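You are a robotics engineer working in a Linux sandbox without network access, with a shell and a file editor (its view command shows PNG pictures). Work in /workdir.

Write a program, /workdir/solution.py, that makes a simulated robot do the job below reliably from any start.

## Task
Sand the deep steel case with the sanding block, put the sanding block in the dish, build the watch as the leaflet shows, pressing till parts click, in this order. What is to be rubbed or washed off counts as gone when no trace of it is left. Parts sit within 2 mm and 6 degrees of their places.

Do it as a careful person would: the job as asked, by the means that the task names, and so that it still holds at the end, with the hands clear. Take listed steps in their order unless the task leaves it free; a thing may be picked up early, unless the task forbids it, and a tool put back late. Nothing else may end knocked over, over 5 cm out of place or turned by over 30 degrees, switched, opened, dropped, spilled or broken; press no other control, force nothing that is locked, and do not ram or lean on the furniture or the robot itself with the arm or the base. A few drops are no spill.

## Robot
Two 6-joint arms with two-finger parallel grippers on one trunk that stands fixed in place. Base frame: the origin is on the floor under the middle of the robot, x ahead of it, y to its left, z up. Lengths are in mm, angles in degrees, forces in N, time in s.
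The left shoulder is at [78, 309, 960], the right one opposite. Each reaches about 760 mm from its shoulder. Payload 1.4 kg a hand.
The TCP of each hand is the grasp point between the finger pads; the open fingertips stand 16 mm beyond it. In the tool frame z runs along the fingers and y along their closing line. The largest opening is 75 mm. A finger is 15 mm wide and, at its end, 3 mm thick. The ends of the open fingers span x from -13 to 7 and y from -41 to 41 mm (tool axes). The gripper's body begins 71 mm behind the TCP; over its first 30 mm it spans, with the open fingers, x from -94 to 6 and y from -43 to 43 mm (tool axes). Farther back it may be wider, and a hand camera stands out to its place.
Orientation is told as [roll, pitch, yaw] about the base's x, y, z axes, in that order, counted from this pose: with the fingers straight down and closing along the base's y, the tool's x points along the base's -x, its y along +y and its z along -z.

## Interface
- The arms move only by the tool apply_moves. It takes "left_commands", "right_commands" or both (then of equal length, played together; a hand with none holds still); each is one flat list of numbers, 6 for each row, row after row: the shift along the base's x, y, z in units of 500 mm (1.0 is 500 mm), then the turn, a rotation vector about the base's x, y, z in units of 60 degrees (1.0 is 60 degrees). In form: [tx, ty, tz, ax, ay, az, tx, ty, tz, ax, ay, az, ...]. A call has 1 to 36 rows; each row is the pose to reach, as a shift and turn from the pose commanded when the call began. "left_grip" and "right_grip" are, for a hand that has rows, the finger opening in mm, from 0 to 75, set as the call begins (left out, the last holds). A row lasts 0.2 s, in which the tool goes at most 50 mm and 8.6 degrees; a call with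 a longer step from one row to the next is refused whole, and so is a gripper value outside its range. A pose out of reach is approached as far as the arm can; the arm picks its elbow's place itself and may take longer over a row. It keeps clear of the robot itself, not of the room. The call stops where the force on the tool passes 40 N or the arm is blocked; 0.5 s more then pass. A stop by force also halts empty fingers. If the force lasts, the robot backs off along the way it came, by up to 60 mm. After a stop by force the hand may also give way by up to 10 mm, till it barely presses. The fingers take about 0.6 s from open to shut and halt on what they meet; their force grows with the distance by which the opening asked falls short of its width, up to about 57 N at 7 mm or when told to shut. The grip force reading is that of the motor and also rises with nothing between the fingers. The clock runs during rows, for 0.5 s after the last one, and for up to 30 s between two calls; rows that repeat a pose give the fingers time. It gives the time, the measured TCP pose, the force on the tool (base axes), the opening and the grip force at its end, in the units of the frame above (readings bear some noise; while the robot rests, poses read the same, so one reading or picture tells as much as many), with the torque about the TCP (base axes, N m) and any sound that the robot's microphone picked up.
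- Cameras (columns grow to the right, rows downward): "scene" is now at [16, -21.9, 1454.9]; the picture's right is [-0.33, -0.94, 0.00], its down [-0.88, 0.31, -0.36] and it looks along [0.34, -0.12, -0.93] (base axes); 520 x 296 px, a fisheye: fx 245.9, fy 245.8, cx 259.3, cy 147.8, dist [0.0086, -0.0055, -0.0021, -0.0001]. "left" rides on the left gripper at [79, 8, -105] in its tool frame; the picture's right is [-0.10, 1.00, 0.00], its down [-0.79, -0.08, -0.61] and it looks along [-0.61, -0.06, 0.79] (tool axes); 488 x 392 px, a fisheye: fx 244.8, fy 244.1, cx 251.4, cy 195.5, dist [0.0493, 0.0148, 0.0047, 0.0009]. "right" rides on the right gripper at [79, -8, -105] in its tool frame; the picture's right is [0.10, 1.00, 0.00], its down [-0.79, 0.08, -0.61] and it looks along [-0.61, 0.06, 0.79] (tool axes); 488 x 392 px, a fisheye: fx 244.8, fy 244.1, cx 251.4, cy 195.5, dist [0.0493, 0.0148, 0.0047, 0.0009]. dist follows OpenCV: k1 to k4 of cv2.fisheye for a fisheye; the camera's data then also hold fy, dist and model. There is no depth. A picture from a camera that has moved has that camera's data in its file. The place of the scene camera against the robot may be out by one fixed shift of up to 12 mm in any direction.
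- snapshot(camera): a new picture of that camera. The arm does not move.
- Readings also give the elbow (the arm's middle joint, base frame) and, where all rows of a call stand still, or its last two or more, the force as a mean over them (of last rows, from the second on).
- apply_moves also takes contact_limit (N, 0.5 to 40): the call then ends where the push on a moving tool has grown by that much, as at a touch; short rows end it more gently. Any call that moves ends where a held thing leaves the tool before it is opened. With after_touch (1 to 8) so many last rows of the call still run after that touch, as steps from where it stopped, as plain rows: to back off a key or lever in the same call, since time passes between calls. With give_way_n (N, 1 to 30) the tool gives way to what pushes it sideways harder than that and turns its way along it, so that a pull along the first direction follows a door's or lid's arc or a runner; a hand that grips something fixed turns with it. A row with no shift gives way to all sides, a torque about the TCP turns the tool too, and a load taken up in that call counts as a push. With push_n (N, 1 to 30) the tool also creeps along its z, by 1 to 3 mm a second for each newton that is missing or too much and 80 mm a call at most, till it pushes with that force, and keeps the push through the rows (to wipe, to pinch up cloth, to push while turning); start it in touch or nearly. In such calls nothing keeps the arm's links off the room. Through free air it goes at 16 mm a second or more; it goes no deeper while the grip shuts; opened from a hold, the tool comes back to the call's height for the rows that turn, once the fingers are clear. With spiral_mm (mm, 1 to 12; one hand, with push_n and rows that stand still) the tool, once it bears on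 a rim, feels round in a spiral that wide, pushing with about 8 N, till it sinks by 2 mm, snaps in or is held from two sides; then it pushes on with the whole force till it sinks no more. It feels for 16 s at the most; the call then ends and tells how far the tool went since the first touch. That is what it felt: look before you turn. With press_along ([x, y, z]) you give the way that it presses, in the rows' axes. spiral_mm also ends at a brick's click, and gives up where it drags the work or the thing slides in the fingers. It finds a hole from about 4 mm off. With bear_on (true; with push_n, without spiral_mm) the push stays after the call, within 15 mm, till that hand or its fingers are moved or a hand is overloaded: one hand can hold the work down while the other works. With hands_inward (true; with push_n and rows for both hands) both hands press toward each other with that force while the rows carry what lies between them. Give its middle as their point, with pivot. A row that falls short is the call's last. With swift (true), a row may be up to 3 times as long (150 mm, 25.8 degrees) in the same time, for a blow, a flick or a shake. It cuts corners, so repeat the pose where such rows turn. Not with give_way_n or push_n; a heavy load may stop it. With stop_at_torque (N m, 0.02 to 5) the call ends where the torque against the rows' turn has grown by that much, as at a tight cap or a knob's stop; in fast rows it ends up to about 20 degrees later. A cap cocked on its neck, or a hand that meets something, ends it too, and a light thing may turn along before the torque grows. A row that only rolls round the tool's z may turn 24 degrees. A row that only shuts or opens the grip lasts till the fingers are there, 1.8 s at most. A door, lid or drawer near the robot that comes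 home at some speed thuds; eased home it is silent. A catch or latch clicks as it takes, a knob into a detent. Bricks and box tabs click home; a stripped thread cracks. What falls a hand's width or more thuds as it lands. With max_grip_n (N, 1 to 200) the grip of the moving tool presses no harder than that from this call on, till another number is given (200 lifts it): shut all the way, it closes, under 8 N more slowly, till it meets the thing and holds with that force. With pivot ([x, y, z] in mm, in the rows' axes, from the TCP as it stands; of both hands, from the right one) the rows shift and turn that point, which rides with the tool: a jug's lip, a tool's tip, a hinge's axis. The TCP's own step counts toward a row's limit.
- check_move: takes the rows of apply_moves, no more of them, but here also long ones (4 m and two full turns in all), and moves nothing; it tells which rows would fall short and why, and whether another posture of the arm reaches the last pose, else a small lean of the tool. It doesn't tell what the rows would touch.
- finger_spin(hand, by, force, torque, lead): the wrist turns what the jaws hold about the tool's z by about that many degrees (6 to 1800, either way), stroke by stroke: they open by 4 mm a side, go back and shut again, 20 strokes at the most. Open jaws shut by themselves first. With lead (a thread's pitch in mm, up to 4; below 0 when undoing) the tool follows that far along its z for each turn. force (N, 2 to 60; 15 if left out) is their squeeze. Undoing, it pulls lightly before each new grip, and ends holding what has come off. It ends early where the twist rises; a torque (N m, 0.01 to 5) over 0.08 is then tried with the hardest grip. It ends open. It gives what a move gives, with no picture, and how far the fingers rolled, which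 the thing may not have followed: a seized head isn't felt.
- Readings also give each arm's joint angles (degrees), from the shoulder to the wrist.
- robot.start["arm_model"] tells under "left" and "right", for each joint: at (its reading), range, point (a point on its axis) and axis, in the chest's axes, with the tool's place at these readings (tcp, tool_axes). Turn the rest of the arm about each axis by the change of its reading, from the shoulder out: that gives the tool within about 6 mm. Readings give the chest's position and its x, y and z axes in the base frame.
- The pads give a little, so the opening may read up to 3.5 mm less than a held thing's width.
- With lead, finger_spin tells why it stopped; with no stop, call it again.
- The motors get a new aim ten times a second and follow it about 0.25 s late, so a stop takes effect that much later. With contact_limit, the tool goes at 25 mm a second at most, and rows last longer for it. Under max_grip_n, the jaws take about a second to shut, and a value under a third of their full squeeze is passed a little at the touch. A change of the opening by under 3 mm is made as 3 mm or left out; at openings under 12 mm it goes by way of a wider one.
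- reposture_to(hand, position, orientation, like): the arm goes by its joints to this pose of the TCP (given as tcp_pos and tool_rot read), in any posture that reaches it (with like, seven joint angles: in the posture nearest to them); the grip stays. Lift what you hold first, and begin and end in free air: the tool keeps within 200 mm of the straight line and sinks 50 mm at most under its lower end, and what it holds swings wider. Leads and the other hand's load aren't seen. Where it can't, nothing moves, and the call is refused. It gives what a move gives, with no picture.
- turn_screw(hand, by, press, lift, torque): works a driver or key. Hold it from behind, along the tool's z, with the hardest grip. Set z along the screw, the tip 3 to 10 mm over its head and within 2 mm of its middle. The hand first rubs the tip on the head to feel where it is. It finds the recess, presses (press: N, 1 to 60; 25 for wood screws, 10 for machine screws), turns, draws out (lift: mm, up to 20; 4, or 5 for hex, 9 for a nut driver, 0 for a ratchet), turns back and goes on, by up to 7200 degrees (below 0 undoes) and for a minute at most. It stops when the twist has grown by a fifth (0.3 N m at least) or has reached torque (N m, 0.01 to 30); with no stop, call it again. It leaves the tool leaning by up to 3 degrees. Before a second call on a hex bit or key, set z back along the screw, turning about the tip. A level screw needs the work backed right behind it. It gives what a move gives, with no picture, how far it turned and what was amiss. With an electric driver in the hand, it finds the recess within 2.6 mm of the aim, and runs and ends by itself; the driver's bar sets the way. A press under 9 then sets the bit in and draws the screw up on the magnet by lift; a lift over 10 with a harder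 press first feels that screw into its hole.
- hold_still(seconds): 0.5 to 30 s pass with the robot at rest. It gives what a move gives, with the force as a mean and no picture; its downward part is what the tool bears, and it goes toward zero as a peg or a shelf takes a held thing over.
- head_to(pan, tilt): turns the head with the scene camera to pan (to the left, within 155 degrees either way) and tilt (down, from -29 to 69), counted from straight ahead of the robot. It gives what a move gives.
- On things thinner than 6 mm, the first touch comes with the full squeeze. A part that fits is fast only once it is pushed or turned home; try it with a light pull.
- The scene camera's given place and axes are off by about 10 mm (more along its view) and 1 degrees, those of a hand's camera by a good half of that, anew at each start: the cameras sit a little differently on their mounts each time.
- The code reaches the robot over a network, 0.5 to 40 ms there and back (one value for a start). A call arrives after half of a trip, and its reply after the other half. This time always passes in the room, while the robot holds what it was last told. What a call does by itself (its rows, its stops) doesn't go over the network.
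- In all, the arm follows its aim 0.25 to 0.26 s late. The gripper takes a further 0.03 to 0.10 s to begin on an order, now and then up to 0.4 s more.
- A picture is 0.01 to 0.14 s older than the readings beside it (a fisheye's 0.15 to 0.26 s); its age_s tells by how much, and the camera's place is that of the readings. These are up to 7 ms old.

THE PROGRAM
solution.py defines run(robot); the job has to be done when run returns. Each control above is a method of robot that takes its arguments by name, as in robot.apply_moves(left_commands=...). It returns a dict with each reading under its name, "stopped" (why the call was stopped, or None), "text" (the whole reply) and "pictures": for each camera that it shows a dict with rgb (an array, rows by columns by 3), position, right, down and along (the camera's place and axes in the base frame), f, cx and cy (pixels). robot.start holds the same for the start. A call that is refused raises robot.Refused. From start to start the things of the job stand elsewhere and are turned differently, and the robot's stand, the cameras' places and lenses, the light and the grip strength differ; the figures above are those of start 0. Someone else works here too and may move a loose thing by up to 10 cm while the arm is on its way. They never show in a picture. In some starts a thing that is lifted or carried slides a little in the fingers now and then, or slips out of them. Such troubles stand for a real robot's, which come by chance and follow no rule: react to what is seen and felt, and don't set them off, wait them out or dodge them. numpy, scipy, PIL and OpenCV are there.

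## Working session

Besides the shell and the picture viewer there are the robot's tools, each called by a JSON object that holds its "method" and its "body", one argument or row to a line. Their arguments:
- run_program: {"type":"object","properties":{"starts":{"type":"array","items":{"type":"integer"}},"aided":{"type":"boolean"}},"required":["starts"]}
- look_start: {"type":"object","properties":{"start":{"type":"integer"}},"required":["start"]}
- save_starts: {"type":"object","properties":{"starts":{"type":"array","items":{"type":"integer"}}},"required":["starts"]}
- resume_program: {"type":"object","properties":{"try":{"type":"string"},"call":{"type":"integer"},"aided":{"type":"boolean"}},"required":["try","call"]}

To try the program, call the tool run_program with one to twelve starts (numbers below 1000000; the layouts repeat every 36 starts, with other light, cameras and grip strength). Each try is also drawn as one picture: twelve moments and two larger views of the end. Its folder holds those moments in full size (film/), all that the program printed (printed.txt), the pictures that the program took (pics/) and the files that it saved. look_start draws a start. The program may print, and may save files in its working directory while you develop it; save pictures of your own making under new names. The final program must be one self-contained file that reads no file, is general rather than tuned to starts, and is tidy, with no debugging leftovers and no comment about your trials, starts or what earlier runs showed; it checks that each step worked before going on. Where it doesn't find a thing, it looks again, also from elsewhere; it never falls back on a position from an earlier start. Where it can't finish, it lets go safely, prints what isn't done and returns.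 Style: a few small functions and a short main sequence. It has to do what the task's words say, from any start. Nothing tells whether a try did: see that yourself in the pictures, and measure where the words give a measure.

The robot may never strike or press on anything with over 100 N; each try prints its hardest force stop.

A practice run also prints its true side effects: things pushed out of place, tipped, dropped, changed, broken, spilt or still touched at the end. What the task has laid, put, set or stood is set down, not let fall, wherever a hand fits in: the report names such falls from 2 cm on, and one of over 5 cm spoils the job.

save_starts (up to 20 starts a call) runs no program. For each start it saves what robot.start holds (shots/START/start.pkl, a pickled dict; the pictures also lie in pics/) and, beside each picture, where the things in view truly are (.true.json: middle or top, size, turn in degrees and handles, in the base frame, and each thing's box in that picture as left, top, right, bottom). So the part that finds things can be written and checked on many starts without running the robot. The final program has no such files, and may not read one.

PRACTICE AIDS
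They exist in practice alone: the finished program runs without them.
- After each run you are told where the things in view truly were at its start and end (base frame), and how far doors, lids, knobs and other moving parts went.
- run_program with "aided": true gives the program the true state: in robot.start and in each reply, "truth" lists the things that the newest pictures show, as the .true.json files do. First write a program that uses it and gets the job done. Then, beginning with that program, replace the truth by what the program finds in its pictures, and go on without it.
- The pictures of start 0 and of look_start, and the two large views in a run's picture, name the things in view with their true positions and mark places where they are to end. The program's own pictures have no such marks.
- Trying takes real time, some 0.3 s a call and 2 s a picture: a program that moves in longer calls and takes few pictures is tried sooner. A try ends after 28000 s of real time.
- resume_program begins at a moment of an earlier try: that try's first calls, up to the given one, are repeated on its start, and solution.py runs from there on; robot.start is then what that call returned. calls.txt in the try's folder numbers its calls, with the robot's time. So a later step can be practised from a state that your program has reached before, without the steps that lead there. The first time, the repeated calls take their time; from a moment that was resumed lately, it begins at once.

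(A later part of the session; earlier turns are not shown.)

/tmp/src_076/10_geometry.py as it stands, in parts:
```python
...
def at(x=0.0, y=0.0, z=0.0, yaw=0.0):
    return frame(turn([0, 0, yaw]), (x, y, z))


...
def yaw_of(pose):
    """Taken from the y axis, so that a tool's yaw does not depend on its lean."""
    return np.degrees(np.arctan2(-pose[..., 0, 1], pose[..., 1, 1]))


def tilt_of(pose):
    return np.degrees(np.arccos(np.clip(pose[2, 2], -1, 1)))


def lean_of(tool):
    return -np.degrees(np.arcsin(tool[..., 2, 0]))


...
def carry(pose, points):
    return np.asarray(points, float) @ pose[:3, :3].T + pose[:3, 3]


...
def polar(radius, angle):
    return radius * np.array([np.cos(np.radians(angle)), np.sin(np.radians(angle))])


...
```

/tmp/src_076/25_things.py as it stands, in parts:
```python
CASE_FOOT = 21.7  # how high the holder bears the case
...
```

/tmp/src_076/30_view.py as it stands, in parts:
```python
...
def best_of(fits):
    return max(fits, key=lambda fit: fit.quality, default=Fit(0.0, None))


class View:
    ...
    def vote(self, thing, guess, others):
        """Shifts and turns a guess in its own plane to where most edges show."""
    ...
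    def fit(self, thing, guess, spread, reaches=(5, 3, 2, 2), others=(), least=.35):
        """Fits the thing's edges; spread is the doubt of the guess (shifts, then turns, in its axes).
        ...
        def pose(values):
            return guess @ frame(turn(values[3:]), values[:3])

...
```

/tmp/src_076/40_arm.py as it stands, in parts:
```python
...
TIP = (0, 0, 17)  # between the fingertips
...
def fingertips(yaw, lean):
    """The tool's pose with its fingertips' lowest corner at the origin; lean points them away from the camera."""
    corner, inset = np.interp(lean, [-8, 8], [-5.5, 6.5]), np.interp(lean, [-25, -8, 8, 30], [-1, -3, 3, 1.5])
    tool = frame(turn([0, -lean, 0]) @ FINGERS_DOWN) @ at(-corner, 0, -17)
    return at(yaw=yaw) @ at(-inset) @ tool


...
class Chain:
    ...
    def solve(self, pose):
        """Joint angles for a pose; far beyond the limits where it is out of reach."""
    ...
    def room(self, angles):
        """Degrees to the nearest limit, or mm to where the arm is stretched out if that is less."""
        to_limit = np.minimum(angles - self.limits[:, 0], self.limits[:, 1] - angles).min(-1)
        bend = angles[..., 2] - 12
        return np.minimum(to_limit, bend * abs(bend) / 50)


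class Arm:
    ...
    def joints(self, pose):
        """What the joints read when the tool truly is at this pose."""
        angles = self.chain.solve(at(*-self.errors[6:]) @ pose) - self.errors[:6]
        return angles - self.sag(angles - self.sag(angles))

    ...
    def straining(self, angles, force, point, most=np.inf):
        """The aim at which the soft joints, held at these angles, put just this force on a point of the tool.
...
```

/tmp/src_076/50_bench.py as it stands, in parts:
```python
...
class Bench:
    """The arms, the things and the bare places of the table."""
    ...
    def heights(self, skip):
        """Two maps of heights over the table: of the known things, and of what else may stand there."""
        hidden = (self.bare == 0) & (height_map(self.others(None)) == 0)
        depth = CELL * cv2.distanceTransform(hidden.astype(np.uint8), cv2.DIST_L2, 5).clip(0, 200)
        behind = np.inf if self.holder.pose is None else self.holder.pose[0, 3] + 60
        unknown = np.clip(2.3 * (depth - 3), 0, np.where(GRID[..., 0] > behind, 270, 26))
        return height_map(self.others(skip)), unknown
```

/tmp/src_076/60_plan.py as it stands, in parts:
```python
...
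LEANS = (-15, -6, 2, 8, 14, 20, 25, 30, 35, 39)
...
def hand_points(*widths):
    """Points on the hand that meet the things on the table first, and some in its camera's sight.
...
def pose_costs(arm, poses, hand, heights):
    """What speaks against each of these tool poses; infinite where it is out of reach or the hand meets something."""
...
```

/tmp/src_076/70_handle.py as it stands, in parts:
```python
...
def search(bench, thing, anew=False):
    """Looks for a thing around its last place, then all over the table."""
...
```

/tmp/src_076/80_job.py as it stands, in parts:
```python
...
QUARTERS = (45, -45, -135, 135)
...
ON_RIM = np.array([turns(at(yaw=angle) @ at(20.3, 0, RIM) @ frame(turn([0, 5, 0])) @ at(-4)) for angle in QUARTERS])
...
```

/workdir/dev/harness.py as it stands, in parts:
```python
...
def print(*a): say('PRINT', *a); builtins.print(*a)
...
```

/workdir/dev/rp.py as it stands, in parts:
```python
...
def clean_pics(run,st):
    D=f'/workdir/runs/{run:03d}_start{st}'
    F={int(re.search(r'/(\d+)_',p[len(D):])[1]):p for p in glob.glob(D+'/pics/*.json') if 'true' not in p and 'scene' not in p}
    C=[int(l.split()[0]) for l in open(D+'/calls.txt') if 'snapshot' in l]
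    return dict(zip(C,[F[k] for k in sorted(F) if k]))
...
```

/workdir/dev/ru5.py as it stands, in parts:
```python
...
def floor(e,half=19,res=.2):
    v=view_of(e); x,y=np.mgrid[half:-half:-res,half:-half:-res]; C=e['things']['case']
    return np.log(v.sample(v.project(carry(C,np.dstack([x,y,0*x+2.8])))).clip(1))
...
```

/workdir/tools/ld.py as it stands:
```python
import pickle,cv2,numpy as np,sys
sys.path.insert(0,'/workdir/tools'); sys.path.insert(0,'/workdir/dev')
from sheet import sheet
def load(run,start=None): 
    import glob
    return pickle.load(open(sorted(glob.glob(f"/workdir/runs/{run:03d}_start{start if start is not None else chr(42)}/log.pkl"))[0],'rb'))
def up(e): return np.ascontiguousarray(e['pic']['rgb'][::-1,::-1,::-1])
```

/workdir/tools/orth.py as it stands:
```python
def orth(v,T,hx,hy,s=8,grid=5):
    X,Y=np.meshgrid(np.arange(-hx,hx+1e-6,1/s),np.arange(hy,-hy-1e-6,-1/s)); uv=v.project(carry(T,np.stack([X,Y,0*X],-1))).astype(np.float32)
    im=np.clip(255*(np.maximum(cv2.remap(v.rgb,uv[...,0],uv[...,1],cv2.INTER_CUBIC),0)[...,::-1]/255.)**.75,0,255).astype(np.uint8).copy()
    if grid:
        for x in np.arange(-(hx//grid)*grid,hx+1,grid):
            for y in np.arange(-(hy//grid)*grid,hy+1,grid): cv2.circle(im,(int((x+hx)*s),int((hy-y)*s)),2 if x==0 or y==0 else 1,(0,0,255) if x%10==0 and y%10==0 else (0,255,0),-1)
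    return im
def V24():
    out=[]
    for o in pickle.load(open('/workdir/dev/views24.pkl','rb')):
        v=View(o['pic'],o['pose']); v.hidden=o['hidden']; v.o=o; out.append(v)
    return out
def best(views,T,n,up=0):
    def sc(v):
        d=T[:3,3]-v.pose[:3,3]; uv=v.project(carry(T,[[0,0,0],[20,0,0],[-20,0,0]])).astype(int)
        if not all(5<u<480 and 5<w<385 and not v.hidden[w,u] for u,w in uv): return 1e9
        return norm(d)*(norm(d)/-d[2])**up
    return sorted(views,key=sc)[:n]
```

View /workdir/v/a.png

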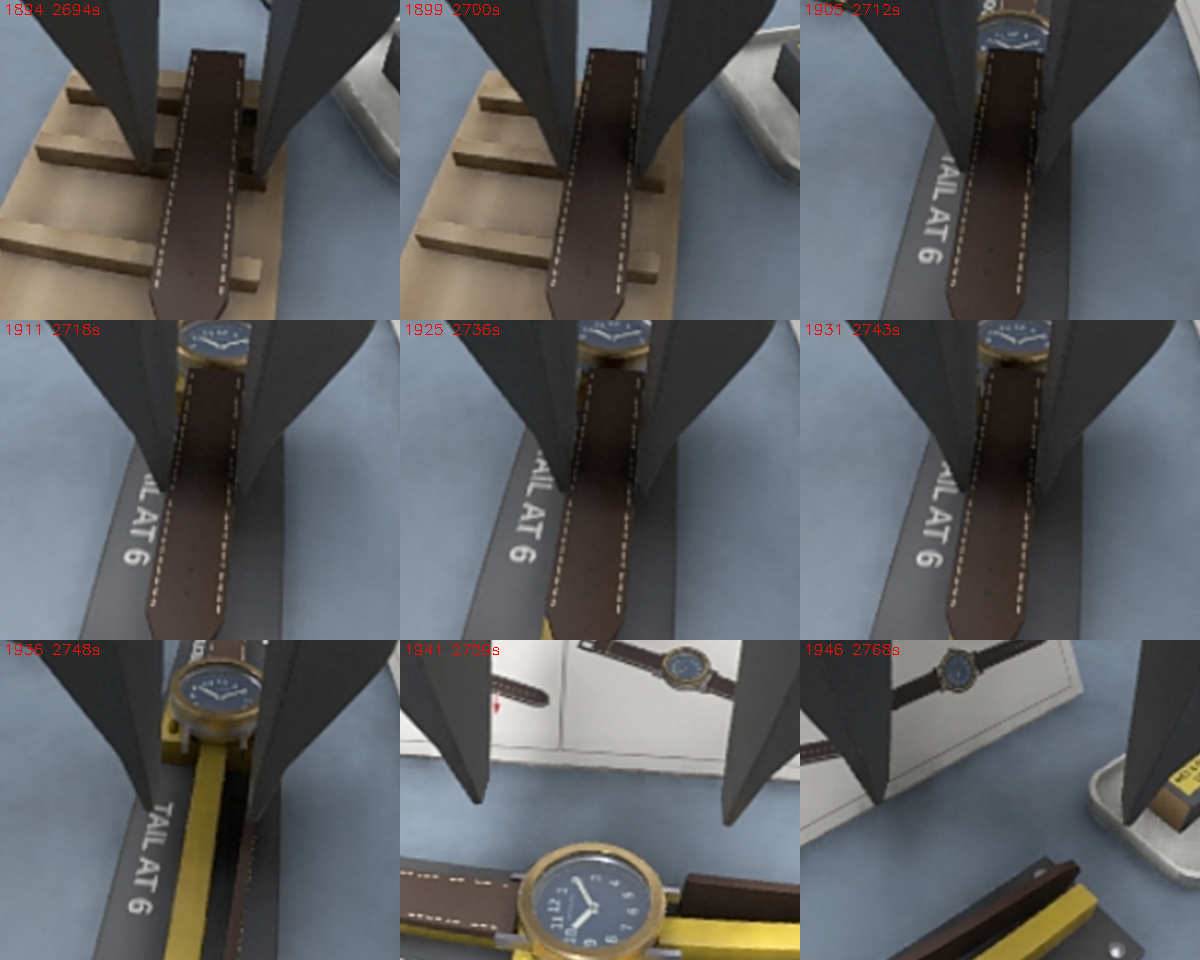

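```bash
cd /workdir && cat dev/rp.py; python3 dev/cp.py 76 381 tip 1.5 100 4 70 88 119 131 611 617 665 677 688 736 748 796 857 875 906 967 1028 1089 1162 1211
```

```text
# offline replay of a clean run's pictures on the state of a logged run of the same start
__name__='x'; exec(open('/workdir/dev/g4.py').read())
import json,re
def clean_pics(run,st):
    D=f'/workdir/runs/{run:03d}_start{st}'
    F={int(re.search(r'/(\d+)_',p[len(D):])[1]):p for p in glob.glob(D+'/pics/*.json') if 'true' not in p and 'scene' not in p}
    C=[int(l.split()[0]) for l in open(D+'/calls.txt') if 'snapshot' in l]
    return dict(zip(C,[F[k] for k in sorted(F) if k]))
def pic_of(p):
    j=json.load(open(p)); j['rgb']=cv2.imread(p[:-4]+'png')[...,::-1].copy(); return j
def feed(b,L,p,width):
    side=p.split('_')[-1][:-5]; arm=b.arms[side=='right']; e=next(e for e in L if e['side']==side); given=inv(e['read'])@camera_pose(e['pic'])
    pic=pic_of(p); arm.read=camera_pose(pic)@inv(given); old=arm.angles; arm.angles=arm.chain.solve(arm.read); arm.width=width
    arm.doubt=arm.doubt+DRIFT*norm(arm.angles-old)/20
    def look():
        v=View(pic,arm.pose@arm.mount,arm.balance,arm.angles)
        for hull in hand_hulls(arm.width)[:-1]: v.hide(carry(arm.pose,hull))
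        return v
    arm.look=look; return arm,b.look(arm)
def PP(b,T): return f'{r1(T[:3,3]-b.holder.pose[:3,3])} t{tilt_of(T):.1f}'
```

View /workdir/v/a.png

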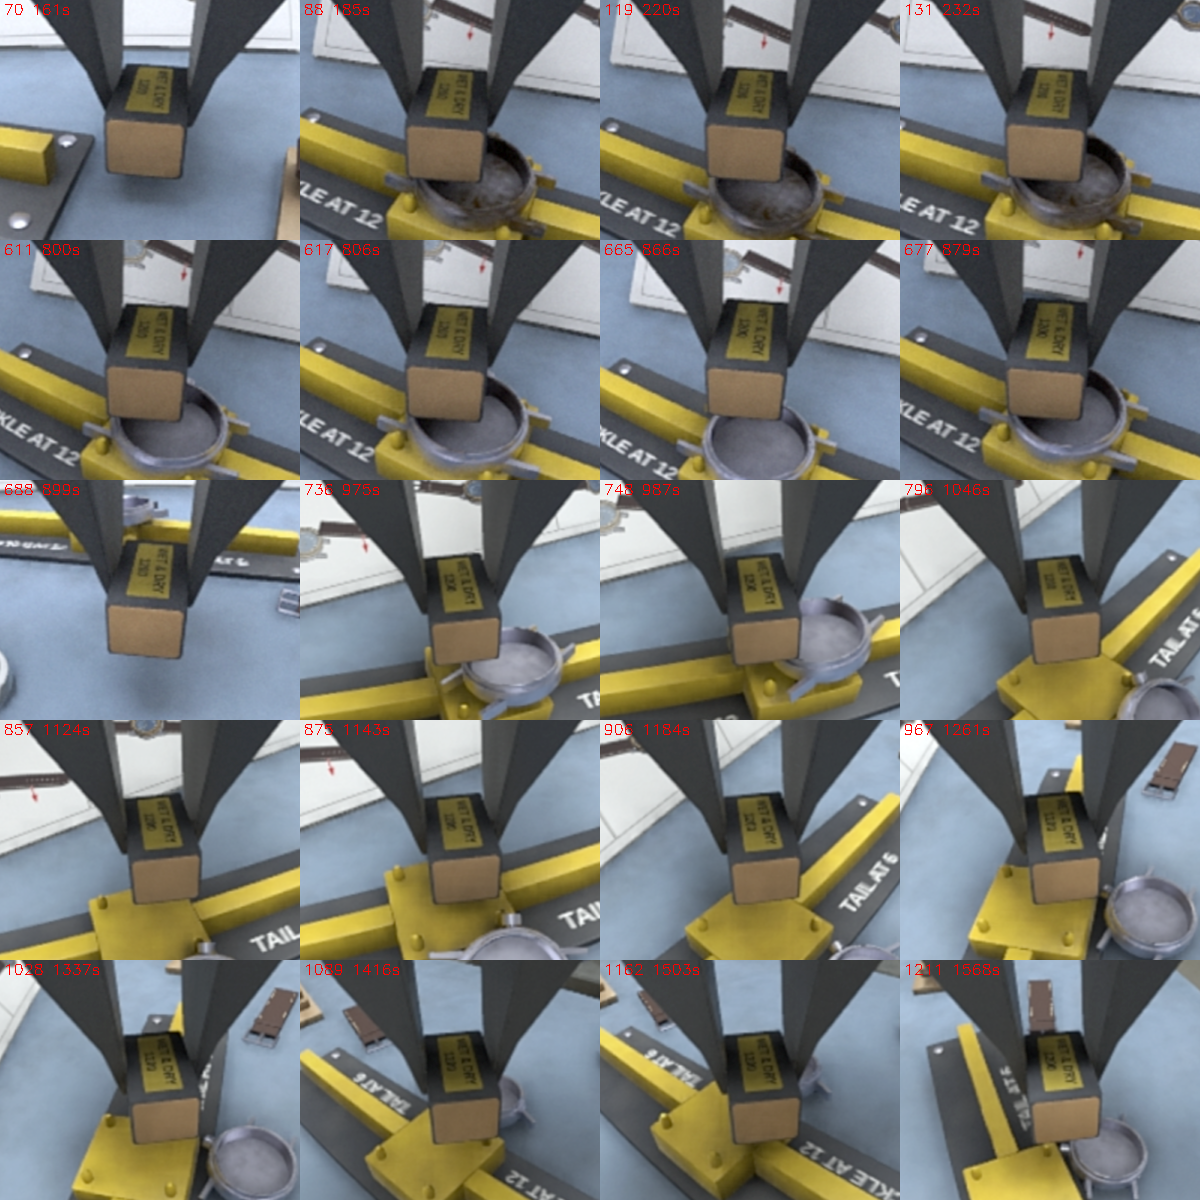

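```bash
cd /workdir && cat dev/lean1.py; sed -n '86,119p;675,690p' runs/076_start381/calls.txt | awk '{printf "%s:%s:%s ", $1,$2,substr($4,1,4)}'; grep -v '^[0-9]' runs/076_start381/calls.txt | head -5; head -30 dev/g4.py
```

```text
# lean of the tool at the last look before each rub, in clean runs
import sys,glob,json,re,numpy as np
for run in map(int,sys.argv[1:]):
  for D in sorted(glob.glob(f'/workdir/runs/{run:03d}_start*')):
    calls=[l.split() for l in open(D+'/calls.txt') if l[0].isdigit()]
    F={int(re.search(r'/(\d+)_',p[len(D):])[1]):p for p in glob.glob(D+'/pics/*.json') if 'true' not in p and 'scene' not in p}
    C=[int(c[0]) for c in calls if c[3]=='snapshot']; F=dict(zip(C,[F[k] for k in sorted(F) if k]))
    rubs=[k for k in range(1,len(C)) if C[k]-C[k-1]>44]; out=[]
    for k in rubs:
        j=json.load(open(F[C[k-1]])); a,d,r=(np.array(j[n]) for n in('along','down','right'))
        x=-.61*a-.79*d+(-.1 if 'left' in F[C[k-1]] else .1)*r; out.append(int(round(-np.degrees(np.arcsin(np.clip(x[2],-1,1))))))
    print(D[-3:],*out)
86:184.3:appl 87:185.4:hold 88:185.4:snap 89:187.3:appl 90:188.3:appl 91:189.4:appl 92:190.5:appl 93:191.7:appl 94:192.8:appl 95:193.9:appl 96:195.1:appl 97:196.2:appl 98:197.3:appl 99:198.5:appl 100:199.6:appl 101:200.8:appl 102:201.9:appl 103:203.0:appl 104:204.3:appl 105:205.4:appl 106:206.5:appl 107:207.7:appl 108:208.8:appl 109:209.9:appl 110:211.1:appl 111:212.2:appl 112:213.4:appl 113:214.3:appl 114:215.4:appl 115:216.2:repo 116:218.1:appl 117:218.9:repo 118:220.0:hold 119:220.0:snap 675:878.3:appl 676:879.4:hold 677:879.4:snap 678:881.0:appl 679:883.4:appl 680:884.3:appl 681:885.5:appl 682:887.1:appl 683:887.8:repo 684:895.5:appl 685:897.5:appl 686:898.2:repo 687:899.3:hold 688:899.3:snap 689:901.6:appl 690:902.7:appl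 exec(open('/workdir/tools/new.py').read())
def state_bench(run,start,step):
    R=[s for s in pickle.load(open(f'/workdir/runs/{run:03d}_start{start}/states.pkl','rb')) if s['step']==step][0]
    f=Arm.find_mount; Arm.find_mount=lambda a,p:None
    b=Bench(type('R',(),{'start':{**_START0,**R['start']}})); Arm.find_mount=f
    T={t.name:t for t in b.things}
    for n,d in R['things'].items(): vars(T[n]).update(d)
    for a,d in zip(b.arms,R['arms']): vars(a).update(d); a.load=a.load and T[a.load]
    b.parts=[T[n] for n in R['loose']]; b.bare=np.unpackbits(R['bare'])[:b.bare.size].reshape(b.bare.shape); b.active=next((a for a in b.arms if a.side==R['active']),None)
    return b
if __name__=='__main__':
    b=state_bench(41,260,7); L=load(41,260); g=b.glass; print(r1(b.case.pose[:3,3]))
    places=b.case.pose@at(z=2)@turns(g.seat); H=b.heights(g)
    for arm in b.arms:
        for lean in LEANS:
            hold=g.grips[0]@fingertips(0,lean); P=(b.case.pose@at(z=2)@turns(g.seat,15))@hold; Q=g.pose@np.array(g.grips)@fingertips(0,lean)
            f=lambda P:' '.join('  .' if c>99 else f'{c:3.0f}' for c in pose_costs(arm,P,48,H))
            print(arm.side[0],f'{lean:3d}',f(P),'|',f(Q))
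```

{"method": "save_starts", "body": {
  "starts": [381,378]
}}

```text
shots/381: start.pkl, pics/000_scene.true.json, pics/000_right.true.json, pics/000_left.true.json
shots/378: start.pkl, pics/000_scene.true.json, pics/000_right.true.json, pics/000_left.true.json
```

```bash
cd /workdir && cat tools/new.py | head -30
```

```text
import sys,glob; sys.path.insert(0,'/workdir/tools')
from ld import *
for _f in sorted(glob.glob('/workdir/src/*.py')): exec(compile(open(_f).read(),_f,'exec'))
np.set_printoptions(linewidth=200,suppress=True)
def r1(x): return np.round(x,1)
def r2(x): return np.round(x,2)
exec(open('/workdir/tools/orth.py').read())
def table_gain(rgb):
    c=rgb[:200].reshape(-1,3).astype(float); c=c[c.sum(1)>150]; b=(c[:,2]-c[:,0])/c.sum(1); return TABLE_COLOUR/np.median(c[b>np.percentile(b,75)],0)
def V24():
    out=[]; G={}
    O=pickle.load(open('/workdir/dev/views24.pkl','rb'))
    for o in O: G.setdefault((o['start'],o['side']),[]).append(table_gain(o['pic']['rgb']))
    for o in O:
        v=View(o['pic'],o['pose'],np.median(G[o['start'],o['side']],0)); v.hidden|=o['hidden']; v.o=o; out.append(v)
    return out
def mark(v,thing,pose,others=(),reach=2):
    e,_=v.visible_edges(thing,pose,others)
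    if len(e)==0: return
    p,n,s=v.trace(e,pose,reach); q=v.project(carry(pose,e[:,:3])); v.marks=getattr(v,'marks',[])+[(q,(abs(((q-p)*n).sum(1))<.8)&(s>3))]
def draw(v,scale=3,crop=None,at=None,size=60):
    im=cv2.resize(np.clip(255*(v.rgb[...,::-1]/255.)**.75,0,255).astype(np.uint8),None,fx=scale,fy=scale,interpolation=cv2.INTER_CUBIC)
    for q,good in getattr(v,'marks',[]):
        for a,g in zip(q,good): cv2.circle(im,tuple(np.round((a+.5)*scale-.5).astype(int)),1 if scale>2.4 else 0,(0,255,0) if g else (0,0,255),-1)
    if at is not None:
        c=v.project(at[:3,3]); im=cv2.getRectSubPix(im,(int(2*size*scale),int(1.6*size*scale)),tuple(float(a) for a in np.round((c+.5)*scale-.5)))
    im=im[::-1,::-1]
    if crop: im=im[int(crop[1]*scale):int(crop[3]*scale),int(crop[0]*scale):int(crop[2]*scale)]
    return im.copy()
def tune(views,build,p0,sig={},free=None,rounds=(3,2,2),dflt=1.5):
```

```bash
cd /workdir && cat > dev/rp2.py <<'E'
# replay of a clean run's pictures from its saved start: Replay(run,start).feed(call,width)
exec(open('/workdir/dev/rp.py').read())
class Replay:
    def __init__(s,run,st):
        S=pickle.load(open(f'/workdir/shots/{st}/start.pkl','rb')); s.b=Bench(type('R',(),{'start':S})); s.F=clean_pics(run,st)
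        s.L=[dict(side=a.side,read=a.read,pic=S['pictures'][a.side]) for a in s.b.arms]
    def feed(s,n,width): return feed(s.b,s.L,s.F[n],width)
    def pick(s,n,thing,width):
        arm,v=s.feed(n,width); fits=[]
        for g in thing.grips:
            for lean in LEANS:
                p=arm.pose@inv(g@fingertips(0,lean))
                if tilt_of(p)<9: fits.append(v.fit(thing.close_up,v.vote(thing.close_up,p,[]),(2,2,2.5,5,5,2),(5,3,2,2)))
        arm.load,arm.held=thing,inv(arm.pose)@best_of(fits).pose
E
cat > dev/x1.py <<'E'
exec(open('/workdir/dev/rp2.py').read())
R=Replay(76,381); b=R.b
for n in sorted(R.F):
    if n>688: break
    if n<70: R.feed(n,75 if n<50 else 34.5); continue
    if n==70: R.pick(n,b.block,24); continue
    arm,v=R.feed(n,24); rel=inv(b.holder.pose)@b.block.pose
    print(n,'tip',r1(carry(inv(arm.held),TIP)),'lean',r1(lean_of(inv(arm.held))),'tool yaw',r1(yaw_of(arm.pose)),'lean',r1(lean_of(arm.pose)),'block',r1(rel[:3,3]-(0,0,33)),r1(yaw_of(rel)),'tilt',r1(rel[:2,2]*57),'case',b.case in v.things, b.holder in v.things)
E
time python3 dev/x1.py
```

```text
76 tip [ 3.9 -0.1 10.3] lean 25.1 tool yaw 15.8 lean 21.3 block [ 7.9 10.  15.5] 14.9 tilt [3.1 3.2] case True True
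82 tip [ 4.3 -0.1 11.7] lean 24.2 tool yaw 16.0 lean 20.9 block [7.9 9.7 5.4] 15.4 tilt [2.5 3.2] case True True
88 tip [ 4.  -0.1 12. ] lean 24.2 tool yaw 16.4 lean 20.3 block [ 7.1 12.8  0.8] 16.0 tilt [3.  3.7] case True True
119 tip [ 3.8 -0.1 12. ] lean 24.7 tool yaw 16.0 lean 19.2 block [ 5.5 10.2 11.1] 15.5 tilt [4.4 4.4] case True True
125 tip [ 3.7 -0.1 12. ] lean 24.8 tool yaw 11.5 lean 20.2 block [ 8.  11.4  7.2] 11.1 tilt [4.  3.1] case True True
131 tip [ 3.7 -0.1 12. ] lean 24.6 tool yaw 11.5 lean 20.7 block [ 8.7 10.8  0.9] 11.1 tilt [3.2 3.3] case True True
179 tip [ 3.7 -0.1 11.9] lean 24.7 tool yaw 11.6 lean 20.2 block [ 8.8 11.3 16.6] 11.2 tilt [3.9 3.2] case True True
185 tip [ 3.7 -0.1 12. ] lean 24.7 tool yaw 10.4 lean 20.1 block [7.2 9.2 6.9] 9.9 tilt [3.9 3.6] case True True
191 tip [ 3.6 -0.1 12. ] lean 24.8 tool yaw 10.9 lean 20.3 block [8.7 9.7 0.7] 10.3 tilt [3.9 3.4] case True True
239 tip [ 3.6 -0.1 11.9] lean 24.7 tool yaw 10.5 lean 21.9 block [  4.9 -13.4  11.7] 10.1 tilt [ 3.5 -3.5] case True True
245 tip [ 3.5 -0.1 12. ] lean 24.7 tool yaw 10.6 lean 22.3 block [  6.7 -14.1   8. ] 10.3 tilt [ 3.  -3.7] case True True
251 tip [ 3.5 -0.1 11.9] lean 24.5 tool yaw 10.9 lean 22.6 block [  7.3 -12.6   0.6] 10.5 tilt [ 2.7 -3.8] case True True
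299 tip [ 3.6 -0.2 11.9] lean 24.6 tool yaw 10.8 lean 22.0 block [  5.3 -11.4  16.8] 10.5 tilt [ 3.3 -3.8] case True True
305 tip [ 3.5 -0.1 11.9] lean 24.6 tool yaw 10.8 lean 22.3 block [  7.1 -12.7   8.8] 10.4 tilt [ 3.  -3.9] case True True
311 tip [ 3.5 -0.1 11.8] lean 24.5 tool yaw 10.6 lean 22.2 block [  6.7 -12.6   0.5] 10.1 tilt [ 3. -4.] case True True
359 tip [ 3.4 -0.2 11.9] lean 24.4 tool yaw -49.1 lean 24.3 block [-15.2  -9.2  12.2] -49.7 tilt [-3.7 -3.1] case False True
365 tip [ 3.3 -0.2 12. ] lean 24.4 tool yaw -48.6 lean 24.5 block [-16.1  -6.6   4.1] -49.1 tilt [-3.8 -3.1] case False True
371 tip [ 3.2 -0.2 12. ] lean 24.3 tool yaw -48.9 lean 24.3 block [-15.3  -7.3   0. ] -49.3 tilt [-3.9 -3.2] case False True
419 tip [ 3.3 -0.2 11.6] lean 22.7 tool yaw -49.2 lean 24.1 block [-16.6  -6.2  14.1] -49.5 tilt [-4.6 -2.1] case False True
425 tip [ 3.3 -0.1 11.5] lean 22.4 tool yaw -49.3 lean 22.6 block [-15.   -8.2   7.4] -49.8 tilt [-3.7 -2.7] case False True
431 tip [ 3.1 -0.2 11.6] lean 22.3 tool yaw -48.9 lean 22.4 block [-15.2  -9.1  -0.1] -49.3 tilt [-3.8 -3.1] case False True
480 tip [ 3.2 -0.2 11.5] lean 22.2 tool yaw 70.8 lean 19.5 block [-11.6   9.   15.6] 70.6 tilt [-3.1  3.9] case True True
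486 tip [ 3.2 -0.2 11.5] lean 22.3 tool yaw 69.7 lean 19.6 block [-10.9   9.3   7.1] 69.4 tilt [-2.8  3.8] case True True
492 tip [ 3.3 -0.1 11.5] lean 22.2 tool yaw 69.9 lean 19.7 block [-10.7   9.2   0.2] 69.5 tilt [-3.3  3.8] case False True
540 tip [ 3.3 -0.1 11.5] lean 22.1 tool yaw 70.3 lean 19.6 block [-11.1   8.8  16.2] 70.0 tilt [-3.2  3.8] case False True
546 tip [ 3.4 -0.1 11.4] lean 22.1 tool yaw 70.0 lean 19.5 block [-12.6  11.2   7.7] 69.6 tilt [-2.9  3.8] case True True
552 tip [ 3.4 -0.1 11.4] lean 22.1 tool yaw 78.6 lean 19.7 block [-11.6   7.   -0.2] 78.2 tilt [-3.5  3.1] case False True
600 tip [ 3.5 -0.1 11.3] lean 21.9 tool yaw 104.7 lean 8.3 block [-53.1  10.6  34.5] 104.4 tilt [-3.2 13. ] case True True
605 tip [ 3.5 -0.1 11.3] lean 21.9 tool yaw 22.2 lean 17.5 block [ 4.5 15.1 17.7] 21.9 tilt [3.2 3.6] case True True
611 tip [ 3.5 -0.1 11.1] lean 21.7 tool yaw 21.7 lean 17.5 block [ 6.8 11.2  6.9] 21.3 tilt [2.9 3.8] case True True
617 tip [ 3.5 -0.1 11.2] lean 21.7 tool yaw 21.5 lean 17.6 block [ 9.4 11.   0.9] 21.0 tilt [2.8 3.7] case True True
665 tip [ 2.9 -0.1 10.4] lean 18.3 tool yaw 21.6 lean 17.5 block [ 9.2 10.7 18.2] 21.3 tilt [0.  2.1] case True True
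671 tip [ 2.9 -0.1 10.3] lean 17.9 tool yaw 20.0 lean 13.3 block [4.7 7.4 6.7] 19.7 tilt [3.4 4.3] case True True
677 tip [ 2.8 -0.1 10.3] lean 17.7 tool yaw 20.1 lean 13.7 block [ 6.5 11.   0.8] 19.6 tilt [2.9 3.7] case True True
688 tip [ 2.3 -0.1 10.6] lean 19.5 tool yaw 1.0 lean 17.9 block [-130.8  -43.7   13.9] 0.6 tilt [ 1.6 -0. ] case False True
real	0m18.209s
user	0m22.564s
sys	0m0.486s
```

```bash
cd /workdir && cat > dev/x2.py <<'E'
# angle between stroke and radius for each rub in clean runs
import sys,glob,json,re,numpy as np
rows=[]
for run in map(int,sys.argv[1:]):
  for D in sorted(glob.glob(f'/workdir/runs/{run:03d}_start*')):
    calls=[l.split() for l in open(D+'/calls.txt') if l[0].isdigit()]
    F={int(re.search(r'/(\d+)_',p[len(D):])[1]):p for p in glob.glob(D+'/pics/*.json') if 'true' not in p and 'scene' not in p}
    C=[int(c[0]) for c in calls if c[3]=='snapshot']; F=dict(zip(C,[F[k] for k in sorted(F) if k]))
    J={n:json.load(open(p)) for n,p in F.items()}
    tip=lambda j:np.array(j['position'])+144*np.array(j['along'])-11*np.array(j['down'])
    rubs=[k for k in range(1,len(C)) if C[k]-C[k-1]>44]
    if len(rubs)<8: continue
    out=[]
    for side in ('left','right'):
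        R=[k for k in rubs if side in F[C[k-1]]]
        if not R: continue
    mid=np.mean([tip(J[C[k-1]])[:2] for k in rubs[:8]],0)
    for k in range(max(rubs[0]-6,1),rubs[-1]+1):
        j=J[C[k-1]]; t=tip(j); n=C[k]-C[k-1]; t2=tip(J[C[k]])
        if np.linalg.norm(t[:2]-mid)>35: continue
        lost=n<=44 and t2[2]>t[2]+5 and any(calls[m][3]=='reposture_to' for m in range(C[k-1],C[k])) and abs(t[2]-np.median([tip(J[C[q-1]])[2] for q in rubs]))<5
        if n<=44 and not lost: continue
        a,d,r=(np.array(j[m]) for m in('along','down','right')); s=-1 if 'left' in F[C[k-1]] else 1
        x=-.61*a-.79*d+.1*s*r; y=.06*s*a+.08*s*d+r; yaw=np.degrees(np.arctan2(-y[0],y[1]))
        q=45+90*np.floor(np.degrees(np.arctan2(*(t[:2]-mid)[::-1]))/90); off=abs((yaw-q+90)%180-90)
        dt=np.diff([float(c[1]) for c in calls[C[k-1]:C[k]]])[:max(n-8,1)]
        rows.append((int(D[-3:]),q,off,lost,n,dt.max())); out.append(f'{off:.0f}'+(f'!{n}' if lost else ''))
    print(D[-3:],int(mid[0]),*out)
A=np.array(rows,float)
for lo in range(0,90,15):
    m=(A[:,2]>=lo)&(A[:,2]<lo+15); print(lo,m.sum(),'lost',int(A[m,3].sum()))
E
python3 dev/x2.py 61 70 71 72 76
```

```text
324 571 28 23 66 57 87 90 59 59 26 26 27 29 89 84 65 50
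325 419 58 53 22 23 66 66 89 86 63 53 6 8!11 87 87 87 87 87
326 520 64 59 31 22 51 53 83 83 59 60 1 3 60 59 90 90
327 572 30 30 35 1 56 68 68 56 65 55 34 28 65 68 82 68
328 520 63 58 63 54 82 82 70 59 62 55 57 54 81 78 65 61
329 421 90 87 82 82 81 81 81 82 87 83 82 83 82 82 67 68
330 421 62 56 56 56 63 65 84 84 69 67 67 58!16 62!27 62!29 62 60 59 87 63
331 522 58 54 67 63 63 63 50 66 35 33 58 67 66 66 53 66
332 469 32 25 87 80 83 87 87 87 55 57 63 53 83 86 69 64
333 469 2 25 58 58 86 86 62 62 24 31 28 27 86 86 27 21
334 472 30 25 87 86 86 86 86 86 38 28 86 86 86 86 86 69
335 520 30 37 62 58 88 89 90 90 37 31 61 66 65 65 53 68
336 473 28 27 62 56 86 86 64 64 53 62 61 55 86 86 37 22
337 471 61 58 86 86 86 89 90 90 39 26 87 88 88 86 87 87
338 472 3 3 63 58 88 88 59 56 24 31 59 59 88 85 64 64
339 465 2 3 59 53 84 90 60 63 29 37 24 22 81 88 27 26
340 471 60 56 65 56 85 88 89 89 22 32 87 83 82 83 83 83
341 574 59 55 65 55 64 63 63 51 8 26 30 24 69 69 70 71
342 470 59 55 64 54 85 84 66 65 57 55 61 55 85 85 85 84
343 571 31 30 25 24 83 89 62 61 28 35 28 24 86 85 65 55
344 468 2 1 58 53 83 86 64 64 25 33 22 21 82 87 26 26
345 472 30 29 63 55 85 55 84 84 61 58 28 33 63 63 87 87
346 569 61 59 32 24 54 53 85 81 69 59 24 26 55 56 84 82
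347 471 5 7 64 59 88 88 60 61 23 30 61 62 90 90 57 52
348 470 61 57 63 23 25 23 67 68 60 56 34 23 27 24 66 68
349 520 1 0 57 24 83 53 24 55 28 36 54 54 85 85 68 68
350 468 1 7 58 54 84 87 57 60 30 36 55 54 83 90 57 59
351 572 28 23 34 30 60 60 81 54 35 24 5 6 52 50 81 81
352 520 33 33 57 52 83 83 68 68 28 31 61 51 80 80 71 71
353 473 29 4 62 67 86 69 60 56 37 33 26 33 84 81 51 66
354 523 60 56 5 3 57 55 57 56 25 25 4 1 60 52 52 53
355 420 60 56 64 54 54 60 63 63 61 54 65 54 55 60 90 88
356 419 88 81 83 84 84 84 83 84 83 81 82 83 84 84 84 83
357 421 86 80 86 84 83 84 84 84 86 82 82 82 81 82 82 82
358 471 58 53 85 83 83 83 83 84 66 62 81 82 83 67 51 66
359 521 59 55 66 56 58 69 81 81 67 56 66 25 35 34 86 86 67 65 55 66 65 68 81 81
360 572 28 24 35 29 87 89 60 60 23 31 28 27 87 85 65 65
361 422 58 54 23 20 39 24 85 85 29 22 26 22 38 23 84 86
362 519 64 60 30 24 53 52 83 86 64 61 31 25 22 19 81 88
363 573 30 24 35 29 58 58 89 84 37 24 5 7 34 63 84 86
364 520 62 58 63 53 81 81 81 81 27 28 88 80 79 80 81 81
365 420 90 88 87 82 82 81 81 81 86 84 83 82 81 81 81 81
366 420 62 60 57 56 56 87 84 85 82 82 85 89 90 90 90 90
367 521 58 52 66 58 87 87 63 66 36 23 67 67 67 67 51 66
368 470 62 60 63 52 83 86 57 62 56 56 62 52 82 85 58 60
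369 469 27 32 60 59 86 86 28 20 20 33 28 26 85 85 33 32
370 472 61 59 62 52 83 83 67 61 63 55 59 63 87 88 57 68
371 519 30 29 63 56 85 86 64 58 26 34 28 26 85 82 38 38
372 471 1 28 56 55 86 86 64 56 26 34 56 55 84 85 35 34
373 468 61 26 86 81 81 83 83 67 58 57 63 54 84 84 69 69
374 472 3 3 64 59 88 88 60 56 23 24 68 28 87 88 65 64
375 465 31 7 56 54 83 87 55 60 29 36 54 54 84 88 28 25
376 470 61 56 67 57 85 85 85 86 22 33 87 83 82 83 82 82
377 573 60 58 4 5 55 55 55 55 64 54 64 65 54 54 84 84
378 471 60 53 64 55 85 85 65 86 23 34 85 82 84 84 85 85
379 571 30 31 33 23 84 83 66 56 27 28 32 24 85 85 65 57
380 467 2 5 54 53 83 83 67 67 1 8 57 53 84 87 56 62
381 473 30!31 35 36 54 54 85 85 66 58 25 26!11 59 0 31!31 0 61 61 90 90
382 571 63 58 3 24 54 54 84 83 39 31 29 33 62 61 87 83
383 471 5 6 62 60 89 89 56 47 8 6 65 59 88 88 61 60
0 45 lost 1
15 128 lost 2
30 72 lost 1
45 212 lost 1
60 196 lost 2
75 322 lost 0
```

```bash
cd /workdir && cat > dev/x3.py <<'E'
exec(open('/workdir/dev/rp2.py').read())
R=Replay(76,381); b=R.b
for n in sorted(R.F):
    if n<50: R.feed(n,75)
b.bare[:]=1; h0=b.holder.pose.copy(); print(r1(h0[:3,3]))
for t in b.loose: t.pose=None
hand=hand_points(b.block.opening-1,b.block.width+1)
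off=np.round(np.degrees(np.arccos(abs(np.array([ON_RIM[q,:,:2,0]@polar(1,QUARTERS[q]) for q in range(4)])).clip(0,1)))/30)
for dx in (0,50,100):
  for dy in (-50,0,50):
    b.holder.pose=at(dx,dy)@h0; b.case.pose=b.holder.pose@at(z=CASE_FOOT); H=b.heights(b.block)
    for arm in b.arms[1:]:
      for lean in (14,25,35):
        hold=b.block.grips[0]@fingertips(0,lean); c=pose_costs(arm,b.case.pose@at(x=10)@ON_RIM@hold,hand,H)
        print(470+dx,f'{dy:3d}',arm.side[0],lean,' | '.join(' '.join(f'{min(c[q][off[q]==k].min(),99):4.1f}' for k in range(4)) for q in range(4)))
E
python3 dev/x3.py
```

```text
[470.3  -4.3 740. ]
470 -50 r 14  2.4  2.4 99.0 99.0 |  0.0  0.0  0.1  0.2 |  0.8  0.7  0.5  0.2 |  0.0  0.0  0.1  0.2
470 -50 r 25  1.0  1.1  1.4 99.0 |  1.0  1.1  1.4  2.0 |  3.4  3.2  2.6  2.0 |  2.4  1.1  1.4  2.0
470 -50 r 35  3.4  3.6  4.1  6.2 |  3.4  3.6  4.1  5.0 |  7.1  6.8  6.0  5.0 |  7.1  3.6  4.1  5.0
470   0 r 14 99.0 99.0 99.0 99.0 | 99.0 99.0  1.2  1.3 |  0.8  0.7  0.5  0.2 |  2.1  0.2  0.1  0.2
470   0 r 25  1.0  1.1 99.0 99.0 |  3.1  1.1  1.4  2.0 |  3.4  3.2  2.6  2.0 |  4.1  1.1  1.4  2.0
470   0 r 35  3.4  3.6  4.1 99.0 |  3.7  3.6  4.1  5.0 |  7.1  6.8  6.0  5.0 |  8.0  3.6  4.1  5.0
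470  50 r 14 99.0 99.0 99.0 99.0 | 99.0 99.0 99.0 99.0 |  0.8  0.7  0.5  0.5 | 99.0 99.0 99.0 99.0
470  50 r 25 99.0 99.0 99.0 99.0 | 99.0  2.9  1.4  2.0 |  3.4  3.2  2.6  2.0 | 99.0  4.0  1.4  2.0
470  50 r 35  3.4  3.6 99.0 99.0 | 99.0  3.6  4.1  5.0 |  7.1  6.8  6.0  5.1 | 99.0  3.6  4.1  5.0
520 -50 r 14 99.0 99.0 99.0 99.0 | 99.0 99.0 99.0 99.0 |  0.8  0.7  0.2  0.2 | 99.0  2.4  1.0  0.8
520 -50 r 25  1.8  1.7 99.0 99.0 | 99.0  1.1  1.4  2.0 |  3.4  3.2  2.6  2.0 |  4.2  1.7  1.4  2.0
520 -50 r 35  3.4  3.6  4.1 99.0 |  5.8  3.6  4.1  5.0 |  7.1  6.8  6.0  5.0 |  7.1  3.6  4.1  5.0
520   0 r 14 99.0 99.0 99.0 99.0 | 99.0 99.0 99.0 99.0 |  0.9  0.8  1.2 99.0 | 99.0 99.0 99.0 99.0
520   0 r 25 99.0 99.0 99.0 99.0 | 99.0 99.0  1.5  2.1 |  3.4  3.2  2.6  2.3 | 99.0  3.8  1.4  2.0
520   0 r 35  3.4  3.6 99.0 99.0 | 99.0  3.6  4.1  5.0 |  7.1  6.8  6.0  5.0 | 99.0  6.8  4.1  5.0
520  50 r 14 99.0 99.0 99.0 99.0 | 99.0 99.0 99.0 99.0 | 99.0 99.0 99.0 99.0 | 99.0 99.0 99.0 99.0
520  50 r 25 99.0 99.0 99.0 99.0 | 99.0 99.0 99.0 99.0 |  3.4  3.2  2.8 99.0 | 99.0 99.0 99.0 99.0
520  50 r 35 99.0 99.0 99.0 99.0 | 99.0 99.0  4.1  5.0 |  7.1  6.8  6.0 99.0 | 99.0 99.0  4.1  5.0
570 -50 r 14 99.0 99.0 99.0 99.0 | 99.0 99.0 99.0 99.0 | 99.0 99.0 99.0 99.0 | 99.0 99.0 99.0 99.0
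570 -50 r 25 99.0 99.0 99.0 99.0 | 99.0 99.0 99.0 99.0 |  3.4  3.2  2.6 99.0 | 99.0 99.0  2.6  2.0
570 -50 r 35  4.4  3.8 99.0 99.0 | 99.0  3.7  4.1  5.0 |  7.1  6.8  6.0  5.4 | 99.0  6.8  4.1  5.0
570   0 r 14 99.0 99.0 99.0 99.0 | 99.0 99.0 99.0 99.0 | 99.0 99.0 99.0 99.0 | 99.0 99.0 99.0 99.0
570   0 r 25 99.0 99.0 99.0 99.0 | 99.0 99.0 99.0 99.0 |  3.4  3.2 99.0 99.0 | 99.0 99.0 99.0 99.0
570   0 r 35 99.0 99.0 99.0 99.0 | 99.0 99.0  4.1  5.2 |  7.1  6.8  6.0 99.0 | 99.0 99.0  5.6  5.0
570  50 r 14 99.0 99.0 99.0 99.0 | 99.0 99.0 99.0 99.0 | 99.0 99.0 99.0 99.0 | 99.0 99.0 99.0 99.0
570  50 r 25 99.0 99.0 99.0 99.0 | 99.0 99.0 99.0 99.0 | 99.0 99.0 99.0 99.0 | 99.0 99.0 99.0 99.0
570  50 r 35 99.0 99.0 99.0 99.0 | 99.0 99.0 99.0 99.0 |  7.1  6.8 99.0 99.0 | 99.0 99.0 99.0  5.9
```

```bash
cd /workdir && cat > dev/x1.py <<'E'
exec(open('/workdir/dev/rp2.py').read())
R=Replay(76,381); b=R.b
for n in sorted(R.F):
    if n>688: break
    if n<70: R.feed(n,75 if n<50 else 34.5); continue
    if n==70: R.pick(n,b.block,24); continue
    arm,v=R.feed(n,24); rel=inv(b.holder.pose)@b.block.pose
    if n in (88,131,191,251,311,617,677):
        print(n,r1(arm.angles),r1(arm.chain.room(arm.angles)))
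        for s in (1,-1):
            q=arm.joints(b.block.pose@at(13*s)@inv(arm.held)); push=b.block.pose[:3,:3]@[s*2.8,0,-8]
            aim=arm.straining(q,push,carry(arm.held,(-13*s,0,0)),most=60)
            print('   ',s,r1(q),r1(arm.chain.room(q)),'aim',r1((aim-arm.read)[:3,3]),r1(arm.chain.solve(aim)))
E
python3 dev/x1.py
```

```text
88 [ 37.7  61.   53.4  50.8 100.3  20.5] 34.3
    1 [ 37.2  65.4  45.1  54.7 100.2  20. ] 21.9 aim [ 10.9  -5.4 -29.9] [ 36.7  68.1  46.3  52.8 100.9  20. ]
    -1 [ 38.2  57.3  60.3  47.7 100.5  21. ] 40.3 aim [-53.1 -27.2 -31.3] [38.5 60.2 62.4 54.  99.  21.1]
131 [ 37.5  61.2  53.1  51.5 101.9  25.1] 33.8
    1 [ 36.9  65.4  45.1  55.1 101.7  24.5] 21.9 aim [ 10.9  -7.7 -30. ] [ 36.4  68.1  46.3  53.4 102.6  24.5]
    -1 [ 38.2  57.6  59.8  48.5 102.1  25.7] 39.5 aim [-54.2 -24.3 -31.5] [ 38.5  60.5  61.8  54.6 100.1  25.7]
191 [ 37.4  61.8  51.8  52.7 101.8  25.7] 31.7
    1 [ 36.7  66.2  43.5  56.5 101.6  25.1] 19.8 aim [ 10.7  -8.  -30.5] [ 36.2  69.   44.7  54.8 102.5  25. ]
    -1 [ 38.   58.2  58.6  49.7 102.   26.3] 38.3 aim [-54.6 -23.8 -31.1] [ 38.4  61.1  60.7  55.9 100.   26.3]
251 [33.3 51.5 72.4 37.2 95.3 23.7] 50.8
    1 [32.7 54.5 66.9 39.6 95.1 23.2] 48.4 aim [  9.6  -4.3 -26. ] [32.6 57.  68.  37.9 95.9 23.2]
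    -1 [33.9 48.8 77.5 35.  95.5 24.3] 53.0 aim [-56.9 -20.8 -31.3] [34.5 51.5 79.5 41.  93.7 24.3]
311 [33.2 51.7 72.  37.7 95.1 24. ] 50.3
    1 [32.7 54.7 66.5 40.2 94.9 23.5] 47.8 aim [  9.5  -4.3 -26.2] [32.5 57.2 67.5 38.4 95.8 23.5]
    -1 [33.9 49.  77.  35.5 95.3 24.6] 52.5 aim [-57.1 -20.4 -31.1] [34.4 51.7 79.1 41.6 93.5 24.6]
617 [36.8 64.4 46.6 56.  97.4 15.4] 24.0
    1 [36.5 70.2 35.3 61.4 97.3 15. ] 10.9 aim [ 12.3  -1.5 -30. ] [36.1 72.9 36.5 58.9 98.  15. ]
    -1 [37.2 60.  55.  52.1 97.5 15.8] 35.9 aim [-52.1 -29.3 -30.9] [37.4 62.9 57.1 58.3 96.4 15.8]
677 [37.  72.9 29.6 68.4 97.  16.9] 6.2
    1 [ 999.3 1002.1  998.4 1002.2  999.6 1000.3] -914.2 aim [-391.    32.1  -20.7] [999. 999. 999. 999. 999. 999.]
    -1 [37.4 65.9 43.2 61.8 97.1 17.3] 19.5 aim [-52.2 -28.4 -31.3] [37.6 69.2 45.4 67.8 95.9 17.3]
```

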